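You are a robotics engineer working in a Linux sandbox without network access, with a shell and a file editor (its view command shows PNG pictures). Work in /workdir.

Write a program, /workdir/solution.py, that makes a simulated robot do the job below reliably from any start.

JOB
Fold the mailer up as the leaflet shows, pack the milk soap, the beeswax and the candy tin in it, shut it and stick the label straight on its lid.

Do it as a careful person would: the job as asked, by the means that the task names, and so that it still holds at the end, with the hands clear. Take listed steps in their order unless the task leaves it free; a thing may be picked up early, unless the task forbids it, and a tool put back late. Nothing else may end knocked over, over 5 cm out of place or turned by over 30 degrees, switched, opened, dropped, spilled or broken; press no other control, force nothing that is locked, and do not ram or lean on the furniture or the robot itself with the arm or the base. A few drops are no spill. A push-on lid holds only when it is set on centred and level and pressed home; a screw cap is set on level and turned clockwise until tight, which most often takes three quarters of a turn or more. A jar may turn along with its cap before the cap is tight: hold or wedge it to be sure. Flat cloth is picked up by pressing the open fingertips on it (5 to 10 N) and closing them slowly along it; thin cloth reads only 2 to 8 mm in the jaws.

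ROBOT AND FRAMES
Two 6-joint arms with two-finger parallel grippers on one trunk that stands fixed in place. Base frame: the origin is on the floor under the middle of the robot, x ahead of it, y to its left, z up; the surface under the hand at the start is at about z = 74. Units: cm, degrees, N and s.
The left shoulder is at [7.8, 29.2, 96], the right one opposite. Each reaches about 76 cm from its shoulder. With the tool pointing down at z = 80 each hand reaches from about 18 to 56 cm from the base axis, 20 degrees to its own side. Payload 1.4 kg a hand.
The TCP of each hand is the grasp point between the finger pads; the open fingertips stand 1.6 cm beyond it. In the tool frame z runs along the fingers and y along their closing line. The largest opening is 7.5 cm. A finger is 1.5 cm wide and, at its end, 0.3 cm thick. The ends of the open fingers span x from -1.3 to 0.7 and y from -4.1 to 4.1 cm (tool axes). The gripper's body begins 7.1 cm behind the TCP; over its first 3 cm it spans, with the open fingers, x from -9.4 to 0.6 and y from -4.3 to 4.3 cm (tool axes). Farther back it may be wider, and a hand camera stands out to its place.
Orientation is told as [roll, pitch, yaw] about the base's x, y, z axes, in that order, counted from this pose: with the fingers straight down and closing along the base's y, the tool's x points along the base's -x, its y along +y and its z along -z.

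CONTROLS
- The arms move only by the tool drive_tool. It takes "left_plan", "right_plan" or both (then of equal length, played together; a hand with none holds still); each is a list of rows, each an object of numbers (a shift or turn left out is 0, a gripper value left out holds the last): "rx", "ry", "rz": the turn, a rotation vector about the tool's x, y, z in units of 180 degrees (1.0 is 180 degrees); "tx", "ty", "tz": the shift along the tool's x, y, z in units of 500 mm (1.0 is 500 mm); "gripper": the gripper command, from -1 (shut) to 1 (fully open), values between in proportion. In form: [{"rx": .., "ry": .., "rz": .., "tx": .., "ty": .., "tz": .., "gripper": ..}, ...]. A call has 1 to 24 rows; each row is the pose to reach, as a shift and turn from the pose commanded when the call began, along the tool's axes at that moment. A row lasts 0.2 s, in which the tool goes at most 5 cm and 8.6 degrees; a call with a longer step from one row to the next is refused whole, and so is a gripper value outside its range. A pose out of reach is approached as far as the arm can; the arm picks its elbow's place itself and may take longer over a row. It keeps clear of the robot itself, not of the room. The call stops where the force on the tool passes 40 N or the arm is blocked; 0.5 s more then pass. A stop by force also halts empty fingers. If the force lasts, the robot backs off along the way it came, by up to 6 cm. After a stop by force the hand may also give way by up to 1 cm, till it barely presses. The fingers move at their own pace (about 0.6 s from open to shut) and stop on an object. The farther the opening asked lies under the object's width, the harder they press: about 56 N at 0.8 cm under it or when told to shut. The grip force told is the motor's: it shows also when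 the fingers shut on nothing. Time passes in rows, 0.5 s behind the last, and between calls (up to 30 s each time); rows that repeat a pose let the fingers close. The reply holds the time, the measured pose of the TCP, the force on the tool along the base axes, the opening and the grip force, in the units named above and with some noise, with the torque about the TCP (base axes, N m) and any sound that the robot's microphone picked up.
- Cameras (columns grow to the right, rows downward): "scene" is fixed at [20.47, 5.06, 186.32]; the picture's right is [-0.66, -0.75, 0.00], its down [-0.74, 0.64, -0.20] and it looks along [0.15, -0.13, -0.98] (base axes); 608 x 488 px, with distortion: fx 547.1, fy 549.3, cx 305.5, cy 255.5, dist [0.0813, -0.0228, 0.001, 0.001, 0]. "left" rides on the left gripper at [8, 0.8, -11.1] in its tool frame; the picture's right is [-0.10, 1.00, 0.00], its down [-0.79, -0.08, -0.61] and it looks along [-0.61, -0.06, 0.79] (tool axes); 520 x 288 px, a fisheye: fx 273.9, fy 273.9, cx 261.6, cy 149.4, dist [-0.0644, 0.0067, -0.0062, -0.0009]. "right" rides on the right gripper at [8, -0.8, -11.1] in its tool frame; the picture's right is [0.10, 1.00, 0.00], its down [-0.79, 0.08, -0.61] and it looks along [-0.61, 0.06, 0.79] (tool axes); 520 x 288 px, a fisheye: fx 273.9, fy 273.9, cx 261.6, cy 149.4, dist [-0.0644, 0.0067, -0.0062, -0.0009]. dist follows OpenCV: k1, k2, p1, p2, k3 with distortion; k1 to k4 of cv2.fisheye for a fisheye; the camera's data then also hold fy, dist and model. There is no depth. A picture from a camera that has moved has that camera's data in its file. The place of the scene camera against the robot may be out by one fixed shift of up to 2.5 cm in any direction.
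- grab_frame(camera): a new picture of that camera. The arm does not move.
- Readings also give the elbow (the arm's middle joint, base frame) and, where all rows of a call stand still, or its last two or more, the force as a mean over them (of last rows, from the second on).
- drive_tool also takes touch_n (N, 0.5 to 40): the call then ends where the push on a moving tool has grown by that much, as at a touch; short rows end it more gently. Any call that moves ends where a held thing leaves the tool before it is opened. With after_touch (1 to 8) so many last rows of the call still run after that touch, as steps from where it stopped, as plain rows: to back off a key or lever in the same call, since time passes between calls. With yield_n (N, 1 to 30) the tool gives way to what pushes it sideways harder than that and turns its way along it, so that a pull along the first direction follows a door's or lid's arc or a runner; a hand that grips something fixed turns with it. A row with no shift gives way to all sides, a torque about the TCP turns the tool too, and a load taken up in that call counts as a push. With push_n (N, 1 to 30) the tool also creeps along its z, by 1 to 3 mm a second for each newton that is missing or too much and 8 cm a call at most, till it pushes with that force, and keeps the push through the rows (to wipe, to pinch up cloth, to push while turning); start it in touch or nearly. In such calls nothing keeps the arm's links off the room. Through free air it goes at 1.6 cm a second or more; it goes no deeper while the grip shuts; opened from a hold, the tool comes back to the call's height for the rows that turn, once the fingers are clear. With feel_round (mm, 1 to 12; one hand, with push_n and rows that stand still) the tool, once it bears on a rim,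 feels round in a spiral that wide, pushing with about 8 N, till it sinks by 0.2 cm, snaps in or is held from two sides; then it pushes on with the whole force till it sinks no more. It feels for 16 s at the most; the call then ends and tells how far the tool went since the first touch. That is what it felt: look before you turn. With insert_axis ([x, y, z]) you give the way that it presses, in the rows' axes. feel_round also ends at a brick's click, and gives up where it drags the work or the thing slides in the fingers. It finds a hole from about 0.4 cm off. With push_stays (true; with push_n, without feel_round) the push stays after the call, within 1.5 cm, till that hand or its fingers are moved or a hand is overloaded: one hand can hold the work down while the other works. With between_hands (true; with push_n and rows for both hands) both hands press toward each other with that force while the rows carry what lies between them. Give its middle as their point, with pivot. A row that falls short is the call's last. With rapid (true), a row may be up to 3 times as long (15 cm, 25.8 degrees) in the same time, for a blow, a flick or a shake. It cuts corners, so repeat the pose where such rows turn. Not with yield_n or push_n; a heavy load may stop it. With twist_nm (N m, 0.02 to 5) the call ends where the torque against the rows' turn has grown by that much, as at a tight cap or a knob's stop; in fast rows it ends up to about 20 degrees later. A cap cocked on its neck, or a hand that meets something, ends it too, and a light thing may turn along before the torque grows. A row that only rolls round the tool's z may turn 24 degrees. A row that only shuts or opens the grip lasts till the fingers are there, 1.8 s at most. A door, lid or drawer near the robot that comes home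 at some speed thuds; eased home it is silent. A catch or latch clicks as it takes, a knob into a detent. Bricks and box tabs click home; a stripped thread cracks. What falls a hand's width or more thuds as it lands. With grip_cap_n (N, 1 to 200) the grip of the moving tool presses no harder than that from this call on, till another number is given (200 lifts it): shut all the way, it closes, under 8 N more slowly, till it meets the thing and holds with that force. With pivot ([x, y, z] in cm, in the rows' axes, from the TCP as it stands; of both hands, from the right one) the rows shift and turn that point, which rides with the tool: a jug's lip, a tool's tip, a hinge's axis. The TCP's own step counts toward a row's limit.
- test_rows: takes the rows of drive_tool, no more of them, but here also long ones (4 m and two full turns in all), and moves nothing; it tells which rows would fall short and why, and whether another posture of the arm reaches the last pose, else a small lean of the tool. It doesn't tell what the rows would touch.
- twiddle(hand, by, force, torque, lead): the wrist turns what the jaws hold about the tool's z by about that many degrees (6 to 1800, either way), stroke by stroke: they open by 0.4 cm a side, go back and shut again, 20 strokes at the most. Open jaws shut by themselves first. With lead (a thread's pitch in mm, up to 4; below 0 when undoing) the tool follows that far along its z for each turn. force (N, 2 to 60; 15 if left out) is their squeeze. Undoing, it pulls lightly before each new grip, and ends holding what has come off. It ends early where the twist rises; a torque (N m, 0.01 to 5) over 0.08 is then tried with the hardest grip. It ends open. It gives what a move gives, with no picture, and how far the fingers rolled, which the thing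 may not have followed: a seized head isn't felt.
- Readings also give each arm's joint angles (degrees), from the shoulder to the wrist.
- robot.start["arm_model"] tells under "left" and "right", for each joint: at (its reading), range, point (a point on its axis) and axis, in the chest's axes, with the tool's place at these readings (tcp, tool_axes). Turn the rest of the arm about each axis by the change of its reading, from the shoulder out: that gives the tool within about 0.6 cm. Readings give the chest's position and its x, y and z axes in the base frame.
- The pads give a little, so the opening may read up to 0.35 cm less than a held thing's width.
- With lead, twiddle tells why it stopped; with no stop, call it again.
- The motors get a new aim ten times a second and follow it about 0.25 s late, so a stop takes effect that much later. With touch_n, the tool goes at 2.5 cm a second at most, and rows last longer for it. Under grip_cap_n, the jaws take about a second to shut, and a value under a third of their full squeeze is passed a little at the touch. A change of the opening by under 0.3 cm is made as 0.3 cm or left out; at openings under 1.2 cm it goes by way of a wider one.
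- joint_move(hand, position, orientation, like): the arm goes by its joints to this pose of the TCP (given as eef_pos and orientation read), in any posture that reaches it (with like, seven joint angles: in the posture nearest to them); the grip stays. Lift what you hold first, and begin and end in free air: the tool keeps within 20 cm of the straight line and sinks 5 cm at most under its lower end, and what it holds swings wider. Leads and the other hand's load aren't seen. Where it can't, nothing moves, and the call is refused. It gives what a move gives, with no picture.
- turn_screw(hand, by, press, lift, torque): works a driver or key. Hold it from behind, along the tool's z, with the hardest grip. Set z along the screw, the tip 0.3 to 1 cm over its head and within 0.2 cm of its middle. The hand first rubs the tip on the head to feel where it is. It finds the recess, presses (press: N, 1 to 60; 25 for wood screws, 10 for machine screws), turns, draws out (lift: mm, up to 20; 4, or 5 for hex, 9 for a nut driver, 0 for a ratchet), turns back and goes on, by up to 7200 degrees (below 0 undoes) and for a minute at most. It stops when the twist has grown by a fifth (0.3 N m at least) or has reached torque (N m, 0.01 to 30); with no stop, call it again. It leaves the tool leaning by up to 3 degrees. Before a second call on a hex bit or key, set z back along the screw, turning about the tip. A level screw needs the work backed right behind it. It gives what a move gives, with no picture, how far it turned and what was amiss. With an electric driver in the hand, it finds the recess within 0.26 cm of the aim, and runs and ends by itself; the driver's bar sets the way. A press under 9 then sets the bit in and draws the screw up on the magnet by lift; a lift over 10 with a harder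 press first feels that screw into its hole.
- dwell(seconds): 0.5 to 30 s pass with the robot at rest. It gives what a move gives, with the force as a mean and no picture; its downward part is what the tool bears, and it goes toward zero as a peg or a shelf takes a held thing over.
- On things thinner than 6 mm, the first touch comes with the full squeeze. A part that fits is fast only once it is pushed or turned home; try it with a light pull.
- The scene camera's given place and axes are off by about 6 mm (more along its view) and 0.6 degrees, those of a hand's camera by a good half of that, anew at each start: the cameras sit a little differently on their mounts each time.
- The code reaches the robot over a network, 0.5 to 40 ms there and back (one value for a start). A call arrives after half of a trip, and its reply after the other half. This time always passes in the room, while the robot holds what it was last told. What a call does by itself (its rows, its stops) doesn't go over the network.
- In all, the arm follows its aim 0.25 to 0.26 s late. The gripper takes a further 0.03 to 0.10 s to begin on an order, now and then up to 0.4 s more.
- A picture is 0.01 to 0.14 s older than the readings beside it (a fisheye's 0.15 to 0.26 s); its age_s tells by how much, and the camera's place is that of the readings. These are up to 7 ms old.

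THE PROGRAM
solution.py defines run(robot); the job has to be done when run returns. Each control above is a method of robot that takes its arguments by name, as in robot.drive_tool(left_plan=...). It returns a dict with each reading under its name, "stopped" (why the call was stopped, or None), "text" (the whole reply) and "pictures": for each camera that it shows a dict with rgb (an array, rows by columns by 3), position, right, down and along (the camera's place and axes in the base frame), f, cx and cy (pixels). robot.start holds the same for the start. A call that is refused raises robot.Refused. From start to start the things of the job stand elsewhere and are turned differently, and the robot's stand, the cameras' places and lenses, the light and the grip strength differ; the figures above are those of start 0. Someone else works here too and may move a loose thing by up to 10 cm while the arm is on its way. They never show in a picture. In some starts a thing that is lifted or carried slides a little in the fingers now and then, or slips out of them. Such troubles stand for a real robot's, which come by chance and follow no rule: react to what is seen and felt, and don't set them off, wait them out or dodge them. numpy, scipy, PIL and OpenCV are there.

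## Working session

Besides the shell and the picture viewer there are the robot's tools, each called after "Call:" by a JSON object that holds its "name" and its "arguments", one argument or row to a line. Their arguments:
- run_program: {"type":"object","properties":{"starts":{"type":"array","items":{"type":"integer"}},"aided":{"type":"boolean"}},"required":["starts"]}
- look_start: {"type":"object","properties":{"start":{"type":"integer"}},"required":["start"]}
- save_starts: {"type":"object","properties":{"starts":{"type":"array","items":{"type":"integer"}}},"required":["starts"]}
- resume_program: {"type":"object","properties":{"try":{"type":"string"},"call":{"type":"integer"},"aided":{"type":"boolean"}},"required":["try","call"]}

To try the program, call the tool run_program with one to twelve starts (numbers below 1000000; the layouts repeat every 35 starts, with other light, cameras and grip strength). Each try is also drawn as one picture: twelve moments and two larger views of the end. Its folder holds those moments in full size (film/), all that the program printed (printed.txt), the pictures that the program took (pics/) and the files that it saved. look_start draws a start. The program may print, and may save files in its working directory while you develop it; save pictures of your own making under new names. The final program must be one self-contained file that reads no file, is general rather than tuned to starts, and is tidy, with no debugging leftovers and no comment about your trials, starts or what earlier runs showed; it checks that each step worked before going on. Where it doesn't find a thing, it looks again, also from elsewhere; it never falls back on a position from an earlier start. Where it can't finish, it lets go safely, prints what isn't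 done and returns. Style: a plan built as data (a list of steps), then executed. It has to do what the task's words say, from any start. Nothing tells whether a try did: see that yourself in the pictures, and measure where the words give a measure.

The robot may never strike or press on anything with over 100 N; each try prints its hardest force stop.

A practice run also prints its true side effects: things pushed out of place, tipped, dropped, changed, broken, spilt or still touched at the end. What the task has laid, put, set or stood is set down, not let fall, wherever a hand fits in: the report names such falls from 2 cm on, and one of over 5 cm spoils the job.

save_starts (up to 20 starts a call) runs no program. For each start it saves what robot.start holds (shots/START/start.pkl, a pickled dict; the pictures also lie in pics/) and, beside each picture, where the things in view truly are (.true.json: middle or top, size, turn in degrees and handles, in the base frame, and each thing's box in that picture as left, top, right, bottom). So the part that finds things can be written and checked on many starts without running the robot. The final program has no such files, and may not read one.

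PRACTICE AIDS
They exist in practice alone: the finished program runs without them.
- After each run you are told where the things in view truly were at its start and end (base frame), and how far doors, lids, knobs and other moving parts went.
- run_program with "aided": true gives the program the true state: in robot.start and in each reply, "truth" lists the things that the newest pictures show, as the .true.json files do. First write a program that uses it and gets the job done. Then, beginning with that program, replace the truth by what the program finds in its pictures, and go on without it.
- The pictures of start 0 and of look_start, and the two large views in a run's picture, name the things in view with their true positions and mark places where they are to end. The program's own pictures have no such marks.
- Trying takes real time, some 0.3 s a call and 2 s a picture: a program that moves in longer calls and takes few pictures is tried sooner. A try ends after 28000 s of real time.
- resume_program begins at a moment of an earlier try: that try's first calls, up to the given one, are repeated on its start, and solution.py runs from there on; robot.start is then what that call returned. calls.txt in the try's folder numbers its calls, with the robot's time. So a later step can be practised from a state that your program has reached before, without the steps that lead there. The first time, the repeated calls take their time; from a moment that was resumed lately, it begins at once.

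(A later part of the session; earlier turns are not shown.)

```bash
cd /workdir; wc -l src/*.py; cat src/80_job.py
```

```text
   129 src/10_base.py
   152 src/20_arm.py
   103 src/30_mailer.py
   536 src/40_scripts.py
   394 src/50_planner.py
   355 src/60_vision.py
   129 src/70_robot.py
   476 src/80_job.py
  2274 total
# ---------------------------------------------------------------- the job

RESTING, STOWED = 45, 85   # how far an arm swings out: clear of the mailer, or of the whole table
BOX_LEANS = (30, 26, 34, 22, 38)
ANY_LEAN = range(0, 51, 5)


class Job:
    """What is known of the room, and the actions of the plan. Each action checks its result and
    raises Trouble if it is wanting; called again, it goes on from the state that it finds."""

    def __init__(self, robot):
        self.room = Room()
        self.rig = Rig(robot, self.room.arms)
        self.sights = {hand: [] for hand in HANDS}
        self.holder, self.held_at, self.carried = None, None, None
        self.packed, self.clicked = [], []
        self.overview, self.loose, self.tries = None, (), 0
        self.upset = self.closing = False

    # ------------------------------------------------------------ moving

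    def travel(self, hand, goal):
        start = self.rig.aimed[hand]
        if norm(goal.point - start.point) + norm(turn_between(goal.axes, start.axes)) > 0.5:
            others = self.rig.hulls(OTHER[hand])
            self.rig.follow({hand: find_way(self.room, hand, start, goal, others, self.tries)})

    def park(self, hand, swing=RESTING):
        self.travel(hand, self.room.arms[hand].parked(swing, self.rig.aimed[hand].width))

    def rest(self):
        for hand in HANDS:
            if not (self.holder and self.holder.hand == hand):
                self.park(hand)

    def play(self, script, site):
        """Play a script that is written in the frame of a site (None: of the room)."""
        for entry in script:
            match entry:
                case Move():
                    self.rig.move(entry, site)
                case Travel(hand, None):
                    self.park(hand)
                case Travel(hand, goal):
                    self.travel(hand, goal if site is None else placed_goal(site, goal))
                case Scoop():
                    self.scoop(entry, site)
                case Seat(moves) if 'click' not in self.rig.heard:
                    self.play(moves, site)
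                case Wait(seconds):
                    self.rig.call('dwell', seconds=seconds)
                case Folded(angles):
                    self.room.place_mailer(self.room.site, {**self.room.angles, **angles})
                case Glance():
                    self.glance()
                case Holding(hand, least, most) if not least <= self.rig.opening(hand) <= most:
                    raise Trouble(f'the {hand} hand is {self.rig.opening(hand)} cm open')

    def scoop(self, entry, site):
        """A finger that has lost the edge is held back by it instead of sliding underneath."""
        for _ in range(5):
            self.play(entry.moves, site)
            lag = self.rig.aimed[entry.hand].point - self.rig.contact(entry.hand)
            if lag @ frame(site)[0] @ entry.ahead < 1.1:
                return
            self.rig.move(entry.undo, site)
        raise Trouble('the finger does not get under the card')

    def hold(self, holder):
        """Change to this hold on the mailer, or to none."""
        if self.holder is not holder:
            if self.holder:
                self.play(self.holder.leave, self.held_at)
                self.holder = None
            self.rest()
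            if holder:
                self.play(holder.take, self.room.site)
                self.holder, self.held_at = holder, self.room.site

    def back_off(self):
        """After trouble: put down what is carried, open the fingers, draw back and park."""
        self.holder, self.upset = None, self.room.site is not None
        for hand in HANDS:
            for action in (self.unload, self.draw_back, self.park, self.rig.synchronise):
                try:
                    action(hand)
                except Trouble as trouble:
                    print(f'Backing off the {hand} hand: {trouble}')

    def unload(self, hand):
        goal = pushing(self.rig.aimed[hand], ZERO)
        if hand == 'left' and self.carried in ITEMS:
            self.carried = None
            if self.rig.opening(hand) > 2:
                lowered = shifted(goal, UP * (TABLE + 0.9 - goal.point[2]))
                self.rig.move(move(hand, lowered, step=0.8, touch_n=20))

    def draw_back(self, hand):
        goal = pushing(self.rig.aimed[hand], ZERO)
        if goal.point[2] < TABLE + 22 and not (hand == 'right' and self.carried == 'label'):
            opened = goal._replace(width=min(self.rig.opening(hand) + 1.2, 7.5))
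            self.rig.move(move(hand, goal, opened, hold=2))
            self.rig.move(move(hand, shifted(opened, UP - 6 * goal.axes[:, 2]), step=1.5))

    # ------------------------------------------------------------ looking

    def picture(self, camera):
        data, pose, _ = self.rig.frame(camera)
        picture = Picture(data, *pose)
        picture.keep_to_table(self.room)
        return picture

    def look(self, *pictures):
        """Find the mailer and its loose creases anew; if it is not where it was, search for it."""
        room, pictures = self.room, pictures or [self.picture('scene')]
        found = locate_mailer(pictures, room.site, room.angles, self.loose)
< truncated lines 172-213 >
...anew, on the table or in the box."""
        self.park('left', STOWED + 20 * (self.tries % 2))
        picture = self.picture('scene')
        self.look(picture)
        if len(self.clicked) == 2 and not self.closing:
            self.packed = [name for name in ITEMS if shows_in_box(picture, name, self.room.site)]
        self.room.items = {name: self.find(name, picture) for name in ITEMS if name not in self.packed}
        self.upset = False

    def survey(self):
        room, rig = self.room, self.rig
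        for hand in HANDS:
            rig.synchronise(hand)
        for hand in sorted(HANDS, key=lambda hand: -SIGN[hand] * rig.aimed[hand].point[1]):
            self.park(hand, STOWED + (0, 20, -20)[self.tries % 3])
        data = rig.frame('scene')[0]
        picture = Picture(data, *camera_pose(data))
        find_table(picture, room)
        picture.keep_to_table(room)
        site, rig.scene_pose, agreeing = seat_scene_camera(picture, find_blank(picture)[0])
        if agreeing < 80:
            raise Trouble('the blank is not to be seen')
        room.place_mailer(site, FLAT)
        picture = self.overview = Picture(data, *rig.scene_pose)
        find_table(picture, room)
        find_leaflet(picture, room, site)
        room.label = self.find('label', picture)
        room.items = {name: self.find(name, picture) for name in ITEMS}

    def calibrate(self, views):
        """Learn how each arm's readings are off from its camera's views of the flat blank."""
        for hand, arm in self.room.arms.items():
            site, sights = self.room.site, []
            middle = at_site(site, 5 * X[None])[0]
            for goal in choose_views(self.room, hand, middle, views + self.tries,
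                                     [sight.q for sight in self.sights[hand]]):
                self.travel(hand, goal)
                data, pose, q = self.rig.frame(hand)
                sights.append(sight_of_blank(data, pose, q, self.room))
            self.park(hand)
            self.look()
            if norm((self.room.site - site) / [0.5, 0.5, 1.5]) > 1:
                raise Trouble('the blank has moved')
            self.sights[hand] += filter(None, sights)
            if len(self.sights[hand]) < 3 or calibrate(arm, self.sights[hand]) < 0.7 * len(self.sights[hand]):
                self.sights[hand] = []
                raise Trouble(f'the views of the {hand} hand do not agree')
            self.rig.adopt(hand, self.rig.sent[hand])

    # ------------------------------------------------------------ folding

    def bring(self, facing, scripts):
        """Take the mailer to where the hands can play these scripts, and clear the items away."""
        room, rows, enough = self.room, [row for script in scripts for row in moments(script)], 0.4
        self.loose = ('back',) * bool(room.angles)
        for attempt in range(7):
            if min(room.slack(rows, room.site).min(), room.mailer_slack(room.site[None])[0]) >= enough:
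                return self.clear_way(rows, [room.site], [])
            if room.angles:
                grips = [partial(by_front_wall, hand) for hand in HANDS]
            else:
                grips = [partial(in_notches, room.arms, *way) for way in product(NOTCH_PAIRS, (60, -30))]
            routes = Routes(room, grips)
            target, slack = choose_site(room, rows, facing, routes)
            enough = min(slack - 0.5, 0.2 - 0.1 * attempt)
            if slack < -1.2:
                raise Trouble('there is no room for the next folds')
            legs = routes.legs(target)
            self.clear_way(rows, np.concatenate([sites for _, sites in legs]),
                           [pair for grip, sites in legs for pair in grips[grip](sites).items()])
            grip, sites = legs[0]
            if room.angles:
                self.hold(WALL_HOLD[HANDS[grip]])
                self.play(carry(HANDS[grip], sites), None)
                self.held_at = sites[-1]
            else:
                self.rest()
                self.play(slide_blank(grips[grip], sites), None)
            room.place_mailer(sites[-1], room.angles)
            self.rest()
            self.look()
            if self.holder and norm((room.site - self.held_at) / [1.2, 1.2, 5]) > 1:
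                self.hold(None)
        raise Trouble('the mailer does not get to its place')

    def fold(self, holder, script, least):
        """Play a script under a hold, unless its creases already stand at their `least` angles.
        Of each pair of these the first is demanded at the first try, the second later on."""
        def wanting(which):
            return [name for name, angles in least.items() if self.room.angles.get(name, 0) < angles[which]]

        if wanting(0):
            self.hold(holder)
            if holder and not self.rig.aimed[holder.hand].force.any():
                self.play(holder.bear, self.held_at)
            self.loose = tuple(dict.fromkeys(['back', *least]))
            self.play(script, self.room.site)
            self.rest()
            self.look()
            for name in wanting(min(self.tries, 1)):
                raise Trouble(f'the {name} stands at only {self.room.angles[name]:.0f} degrees')

    def roll(self, holder, hand):
        script = roll_side_wall(hand, curled=hand + ' top' in self.room.angles)
        self.fold(holder, script, {hand + ' outer': (80, 78)})

    def click(self, hand):
        """Press a rolled wall till its tabs are heard to click home."""
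        if hand not in self.clicked:
            self.hold(None)
            self.look()
            self.play(reseat_tabs(hand) * bool(self.tries) + click_side_wall(hand), self.room.site)
            self.rest()
            self.loose = ('back', hand + ' outer')
            self.look()
            if self.room.angles[hand + ' outer'] < 78:
                self.rig.heard = ''
            if 'click' not in self.rig.heard:
                raise Trouble(f'the {hand} wall did not click')
            self.room.place_mailer(self.room.site, {**self.room.angles, **side_folded(hand)})
            self.clicked.append(hand)
            self.rig.heard = ''

    # ------------------------------------------------------------ the items

    def clear_way(self, rows, sites, tracks):
        """Move the items that lie where the mailer or the hands will pass, or behind the mailer."""
        room = self.room
        tracks = tracks + [(hand, placed_goal(sites[-1], stack([row[hand] for row in rows if hand in row])))
                           for hand in HANDS]
        card = at_site(sites, surface_points(room.angles, 3.0)).reshape(-1, 3)
        behind = GRID[::4, ::4][GRID[::4, ::4, 1] < sites[-1][1] + 14]
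        busy = KDTree(np.r_[trodden(room, tracks), card[card[:, 2] < TABLE + 3], behind][:, :2])

        def helps(name):
            now = busy.query(room.items[name][:2])[0]
            return (now < ITEMS[name].length / 2 + 1.5
                    and now + 2 < busy.query(choose_parking(room, name, 30, busy, self.overview)[:2])[0])

        for _ in range(len(room.items) + 2):
            names = list(filter(helps, room.items))
            if names:
                self.hold(None)
                self.relocate(min(names, key=lambda name: not choose_grip(room, name, ANY_LEAN)), busy)

    def take(self, name, site, lean):
        """Pick up an item, checking its place from just above it."""
        item = ITEMS[name]
        self.play([Travel('left', item_grip(item, lean, 8))], site)
        seen = self.sighted(self.picture('left'), name, site)
        if seen is None:
            raise Trouble(f'the {name} is not where it was')
        change = np.r_[seen[:2] - site[:2], (item.length != item.width) * wrap(seen[2] - site[2], 180)]
        if norm(change / [3, 3, 25]) > 1:
            self.room.items[name] = seen
            raise Trouble(f'the {name} has moved')
        self.carried = name
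        del self.room.items[name]
        self.play(pick_up(item, lean, 15 + 5 * self.tries), site + change)

    def relocate(self, name, busy):
        """Put an item where it is out of the way and easy to take; a far one is drawn nearer."""
        room, item = self.room, ITEMS[name]
        grip = choose_grip(room, name, ANY_LEAN)
        if grip:
            parking = choose_parking(room, name, grip[1], busy, self.overview)
            self.take(name, *grip)
            self.play(set_down(item, grip[1]), parking)
            self.carried, room.items[name] = None, parking
        else:
            site = np.r_[room.items[name][:2], bearing(room.items[name] - room.arms['left'].shoulder)]
            scripts = [rake(item, *way) for way in product((25, 35, 45, 55, 62), (1, -1))]
            self.play(max(scripts, key=lambda script: min(room.slack(moments(script), site).min(), 0.3)), site)
        self.take_stock()

    def pack(self, name):
        room = self.room
        if name in self.packed:
            return
        self.hold(None)
        self.rest()
        for _ in range(3):
            grip = choose_grip(room, name, BOX_LEANS)
            if grip:
                break
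            self.relocate(name, room.surroundings())
        else:
            raise Trouble(f'the {name} is out of reach')
        self.take(name, *grip)
        self.play(put_in(ITEMS[name], grip[1]), room.site)
        self.carried = None
        self.take_stock()
        if name not in self.packed:
            raise Trouble(f'the {name} is not in the box')

    # ------------------------------------------------------------ lid and label

    def shut(self):
        room = self.room
        self.closing = True
        self.play(CLOSING, room.site)
        self.park('left')
        self.travel('right', overlook(room, 'right', frame(room.site)[1] + 4 * UP, 90, 55, 33))
        side_view = self.picture('right')
        self.park('right')
        self.loose = ('lid',)
        self.look(self.picture('scene'), side_view)
        if room.angles['lid'] < 80:
            raise Trouble(f'the lid stands at only {room.angles["lid"]:.0f} degrees')

    def stick_label(self):
        room = self.room
        self.loose = ()
        self.park('right', STOWED)
        picture = self.picture('scene')
        self.look(picture)
        if self.carried != 'label':
            room.label = self.find('label', picture)
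        laying = {side: max((lay_label(pitch, side) for pitch in (35, 30, 42)),
                            key=lambda script: min(room.slack(moments(script), room.site).min(), 0.2))
                  for side in (-1, 1)}
        ways = list(product((50, 42, 58, 34, 66, 74), (-1, 1), (8, 4, 1)))
        lay_slack = {side: room.slack(moments(script), room.site).min() for side, script in laying.items()}
        pitch, side, pull = max(ways, key=lambda way: min(
            room.slack(moments(peel_label(*way)), room.label, PAST_FINGERS).min(), lay_slack[way[1]], 0.3))
        approach, *peel = peel_label(pitch, side, pull)
        self.play([approach], room.label)
        seen = self.sighted(self.picture('right'), 'label')
        if seen is not None:
            change = np.r_[seen[:2] - room.label[:2], wrap(seen[2] - room.label[2], 180)]
            if norm(change / [2, 2, 12]) > 1:
                raise Trouble('the label has moved')
            room.label = room.label + change
        self.play(peel, room.label)
        self.carried = 'label'
        self.play(laying[side], room.site)
        self.carried = None

    def press_label(self):
        self.rest()
        self.look()
        self.play(press_label(), self.room.site)
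        self.rest()
        self.look()


# ---------------------------------------------------------------- the plan

# `action` is a method of Job; after a failure the plan goes on from so many steps `back`.
Step = namedtuple('Step', 'name action arguments back', defaults=((), 0))
TRIES = 5

BASE_HOLD = base_hold()
WALL_HOLD = {hand: wall_hold(hand) for hand in HANDS}
END_WALLS = [lift_front_wall(), BASE_HOLD.bear + lift_back_wall() + fold_back_wall(),
             fold_front_wall()]
CLOSING = fold_wings() + fold_tuck() + shut_lid()


def side_steps(hand, back_wall_free):
    holder = WALL_HOLD[OTHER[hand]]
    ears, back, lift, roll = scripts = [write(hand) for write in (
        fold_ears, right_back_wall, lift_side_wall, roll_side_wall)]

    def upright(least):
        return back_wall_free * [
            Step('stand the back wall upright', Job.fold, (holder, back, {'back': least}))]

    return [
        Step(f'place the mailer for its {hand} side', Job.bring,
             (0, [sum(scripts, holder.take + holder.bear), click_side_wall(hand)])),
        *upright((78, 72)),
        Step(f'fold the {hand} ears in', Job.fold,
             (holder, ears, {hand + ' front ear': (45, -90), hand + ' back ear': (62, 50)}),
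             back_wall_free),
        *upright((84, 78)),
        Step(f'lift the {hand} wall', Job.fold, (holder, lift, {hand + ' outer': (25, 20)})),
        Step(f'roll the {hand} wall over the ears', Job.roll, (holder, hand), 1 + back_wall_free),
        Step(f'click the {hand} wall home', Job.click, (hand,), 1)]


PLAN = [
    Step('find the blank, the items and the label', Job.survey),
    Step('calibrate the arms', Job.calibrate, (4,)),
    Step('turn the blank across the table', Job.bring, (90, END_WALLS + [WALL_HOLD['left'].take])),
    Step('calibrate the arms again', Job.calibrate, (5,)),
    Step('lift the front wall', Job.fold, (None, lift_front_wall(), {'front': (12, 10)})),
    Step('lift the back wall', Job.fold, (BASE_HOLD, lift_back_wall(), {'back': (30, 25)})),
    Step('fold the back wall up', Job.fold, (BASE_HOLD, fold_back_wall(), {'back': (75, 70)})),
    Step('fold the front wall up', Job.fold, (None, fold_front_wall(), {'front': (72, 65)})),
    *side_steps('right', True),
    *side_steps('left', False),
    Step('place the box for closing', Job.bring, (0, [CLOSING, lay_label(35, -1) + press_label()])),
    *[Step(f'pack the {name}', Job.pack, (name,)) for name in ITEMS],
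    Step('shut the lid with its wings and flap inside', Job.shut),
    Step('stick the label on the lid', Job.stick_label),
    Step('press the label down', Job.press_label)]


def run(robot):
    job, failures, index = Job(robot), Counter(), 0
    while index < len(PLAN) and failures[index] < TRIES:
        step, job.tries = PLAN[index], failures[index]
        try:
            if job.upset:
                job.take_stock()
            step.action(job, *step.arguments)
            index += 1
        except Trouble as trouble:
            print(f'Trouble in "{step.name}": {trouble}')
            failures[index] += 1
            job.back_off()
            if failures[index] < TRIES:
                index -= step.back
    if index < len(PLAN):
        print('Not done:', '; '.join(step.name for step in PLAN[index:]))
    else:
        print('The mailer is folded, packed, shut and labelled.')
```

```bash
cd /workdir; cat src/70_robot.py; cat src/10_base.py
```

```text
# ---------------------------------------------------------------- driving

ROW_KEYS = ('tx', 'ty', 'tz', 'rx', 'ry', 'rz', 'gripper')
ROWS_A_CALL, ROW_SHIFT, ROW_TURN = 24, 4.7, 8.1


class Rig:
    """The robot itself: turns tracks of goals into its rows, and its frames into Pictures."""

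    def __init__(self, robot, arms):
        self.robot, self.arms, self.reply, self.heard = robot, arms, robot.start, ''
        self.scene_pose = camera_pose(robot.start['pictures']['scene'])
        self.sent, self.aimed, self.lag = {}, {}, {}
        for hand, arm in arms.items():
            tip, axes = self.reading(hand)
            position, view = camera_pose(robot.start['pictures'][hand])
            arm.seat, arm.seat_axes = (position - tip) @ axes, axes.T @ view
            self.adopt_reading(hand)

    def reading(self, hand):
        turn = Rotation.from_euler('xyz', self.reply[hand + '_orientation'], degrees=True)
        axes = turn.as_matrix() @ LEVEL
        return self.reply[hand + '_eef_pos'] + FINGERTIP * axes[:, 2], axes

    def opening(self, hand):
        return self.reply[hand + '_grip_width']

    def joints(self, hand):
        return self.arms[hand].nominal_joints(*self.reading(hand))[0]

    def contact(self, hand):
        """Where the point of contact of the hand's last goal truly is."""
        tip, axes = self.arms[hand].posture(self.joints(hand))[:2]
        return tip + axes @ self.aimed[hand].offset

    def hulls(self, hand):
        """The arm's true hull, and the one by which the robot keeps the other arm off it."""
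        arm = self.arms[hand]
        return [arm.hull(posture, self.opening(hand))
                for posture in (arm.posture(self.joints(hand)), arm.nominal(self.sent[hand]))]

    def adopt(self, hand, q):
        """Take these joint readings as the ones commanded."""
        width = self.aimed[hand].width if hand in self.aimed else self.opening(hand)
        self.aimed[hand] = Goal(*self.arms[hand].posture(q)[:2], width, ZERO, ZERO)
        self.sent[hand], self.lag[hand] = q, np.zeros(6)

    def adopt_reading(self, hand):
        self.adopt(hand, self.joints(hand))

    def call(self, control, **arguments):
        try:
            reply = getattr(self.robot, control)(**arguments)
        except self.robot.Refused as refusal:
            raise Trouble(f'the robot refused: {refusal}') from refusal
        self.reply = {**self.reply, **reply}
        self.heard += reply.get('heard') or ''
        short = [line for line in reply['text'].splitlines()
                 if 'short by' in line or 'out of reach' in line]
        if reply['stopped'] or short:
            reason = reply['stopped'] or short[0]
            for hand in HANDS:
                if hand + '_plan' in arguments or 'out of reach' not in reason:
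                    self.adopt_reading(hand)
            raise Trouble(reason)
        return reply

    def synchronise(self, hand):
        """Rows count from the commanded pose, which is unknown at first and after a stop."""
        q = np.clip(self.sent[hand], JOINT_RANGE[0] + 2, JOINT_RANGE[1] - 2)
        tip, axes = self.arms[hand].nominal(q)[:2]
        orientation = Rotation.from_matrix(axes @ LEVEL).as_euler('xyz', degrees=True)
        self.call('joint_move', hand=hand, position=(tip - FINGERTIP * axes[:, 2]).tolist(),
                  orientation=orientation.tolist(), like=list(self.reply[hand + '_joint angles']))
        self.adopt(hand, q)

    def commands(self, hand, track):
        """The joint aims, from the present one on, that make the soft joints follow a track."""
        arm, goals, lags = self.arms[hand], stack([self.aimed[hand], *track]), [self.lag[hand]]
        q = arm.joints(goals)[0]
        for change in np.diff(q, axis=0):
            lags.append(np.clip(lags[-1] + 3 * change, -JOINT_FRICTION, JOINT_FRICTION))
        self.aimed[hand], self.lag[hand] = track[-1], lags[-1]
        return np.r_[[self.sent[hand]], np.clip(q + arm.preload(q, goals) + lags, *JOINT_RANGE)[1:]]

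    def tool_poses(self, hand, q):
        tip, axes = self.arms[hand].nominal(q)[:2]
        return tip - FINGERTIP * axes[..., 2], axes

    def follow(self, tracks, **options):
        """Play tracks of equal length, with as many rows between their goals as it takes."""
        aims, counts = {hand: self.commands(hand, track) for hand, track in tracks.items()}, []
        for hand, q in aims.items():
            tcp, axes = self.tool_poses(hand, q)
            counts += [norm(np.diff(tcp, axis=0)) / ROW_SHIFT, abs(np.diff(q, axis=0)).max(1) / 9,
                       norm(turn_between(axes[:-1], axes[1:])) / ROW_TURN]
        rows = [(k, share) for k, count in enumerate(np.max(counts, 0).astype(int) + 1)
                for share in np.arange(1, count + 1) / count]
        for first in range(0, len(rows), ROWS_A_CALL):
            index, share = map(np.array, zip(*rows[first:first + ROWS_A_CALL]))
            plans = {}
            for hand, q in aims.items():
                q = np.r_[[self.sent[hand]], q[index] + share[:, None] * (q[index + 1] - q[index])]
                tcp, axes = self.tool_poses(hand, q)
                grip = np.clip([tracks[hand][k].width / 3.75 - 1 for k in index], -1, 1)
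                values = np.c_[(tcp[1:] - tcp[0]) @ axes[0] / 50,
                               turn_between(axes[0], axes[1:]) / 180, grip]
                plans[hand + '_plan'] = [dict(zip(ROW_KEYS, row)) for row in values.tolist()]
                self.sent[hand] = q[-1]
            self.call('drive_tool', **plans, **options)

    def move(self, entry, site=None):
        """Play a Move whose goals are given in the frame of a site, or else of the room."""
        goals = {hand: [goal if site is None else placed_goal(site, goal) for goal in goals]
                 for hand, goals in entry.goals.items()}
        tracks = interpolate(self.aimed, goals, entry.step, entry.turn)
        self.follow({hand: track + entry.hold * track[-1:] for hand, track in tracks.items()},
                    **entry.options)

    def frame(self, camera):
        """A camera's frame and its true pose; for a hand's camera also the joint readings."""
        if camera == 'scene':
            return self.call('grab_frame', camera=camera)['pictures'][camera], self.scene_pose, None
        self.call('dwell', seconds=0.6)
        data = self.call('grab_frame', camera=camera)['pictures'][camera]
        q = self.arms[camera].camera_joints(*camera_pose(data))
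        return data, self.arms[camera].camera(q), q


"""Fold a roll-end mailer, pack it, shut it and label it with two arms.

The job is the list PLAN at the end of this file. Each step has an action and a check. An action
builds a script (a list of moves, mostly in the mailer's frame), rehearses it against a model of
the arms and the room, and plays it. Units are cm, degrees and N. In the mailer's frame x points
from the front wall to the lid, y to the left and z up from the table.
"""
from collections import Counter, namedtuple
from functools import partial
from itertools import product

import cv2
import numpy as np
from scipy import ndimage, sparse
from scipy.sparse.csgraph import dijkstra
from scipy.spatial import KDTree
from scipy.spatial.transform import Rotation

HANDS = ('left', 'right')
SIGN = {'left': 1, 'right': -1}
OTHER = {'left': 'right', 'right': 'left'}
TABLE = 74.0
X, Y, UP = np.eye(3)
ZERO = np.zeros(3)
LEVEL = np.diag([-1.0, 1.0, -1.0])


class Trouble(Exception):
    """Something did not go as planned: back off, look again and retry."""


# ---------------------------------------------------------------- geometry

def cos_sin(angle):
    return np.cos(np.radians(angle)), np.sin(np.radians(angle))


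def heading(angle):
    c, s = cos_sin(angle)
    return np.stack([c, s, 0 * c], -1)


def bearing(vector):
    return np.degrees(np.arctan2(vector[..., 1], vector[..., 0]))


def wrap(angle, period=360):
    return (angle + period / 2) % period - period / 2


def dot(a, b):
    return np.einsum('...i,...i->...', a, b)


def norm(vector):
    return np.sqrt(dot(vector, vector))


def unit(vector):
    vector = np.asarray(vector, float)
    return vector / (norm(vector)[..., None] + 1e-12)


def apply(matrix, vector):
    return np.einsum('...ij,...j->...i', matrix, vector)


def rot(vector):
    """Rotation matrices of rotation vectors."""
    vector = np.radians(vector)
    matrices = Rotation.from_rotvec(vector.reshape(-1, 3)).as_matrix()
    return matrices.reshape(*vector.shape, 3)


def turn_between(a, b):
    """The rotation vector, in the axes a, that takes them to the axes b."""
    return np.degrees(Rotation.from_matrix(np.swapaxes(a, -1, -2) @ b).as_rotvec())


def frame(site):
    """Axes and origin of a site (x, y, angle) on the table."""
    site = np.asarray(site, float)
    return rot(site[..., 2:] * UP), site * [1, 1, 0] + TABLE * UP


def at_site(site, points):
    axes, origin = frame(site)
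    return points @ np.swapaxes(axes, -1, -2) + origin[..., None, :]


def segment_distance(a, b):
    u, v = a[..., 1, :] - a[..., 0, :], b[..., 1, :] - b[..., 0, :]
    w = a[..., 0, :] - b[..., 0, :]
    uu, vv, uv, uw, vw = dot(u, u) + 1e-9, dot(v, v) + 1e-9, dot(u, v), dot(u, w), dot(v, w)
    s = np.clip((uv * vw - uw * vv) / (uu * vv - uv * uv + 1e-9), 0, 1)
    t = np.clip((uv * s + vw) / vv, 0, 1)
    s = np.clip((uv * t - uw) / uu, 0, 1)
    return norm(w + u * s[..., None] - v * t[..., None])


def fit(residual, prior, scale=np.inf, start=None, rounds=6):
    """Robust Gauss-Newton with a zero-mean prior; gives the solution and its information."""
    prior = np.asarray(prior, float)
    x = np.zeros(len(prior)) if start is None else np.array(start, float)
    for _ in range(rounds):
        r = residual(x)
        jacobian = np.stack([(residual(x + d) - r) / 1e-3 for d in 1e-3 * np.eye(len(x))], 1)
        weighted = jacobian.T / (1 + (r / scale) ** 2)
        information = weighted @ jacobian + np.diag(prior ** -2)
        x = x - np.linalg.solve(information, weighted @ r + x / prior ** 2)
    return x, information


def climb(score, x, steps, levels=4):
    """Pattern search for a maximum, halving the steps at each level."""
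    x, steps = np.array(x, float), np.diag(np.array(steps, float))
    best = score(x)
    for _ in range(levels):
        improved = True
        while improved:
            improved = False
            for step in np.r_[steps, -steps]:
                value = score(x + step)
                if value > best:
                    x, best, improved = x + step, value, True
        steps /= 2
    return x, best
```

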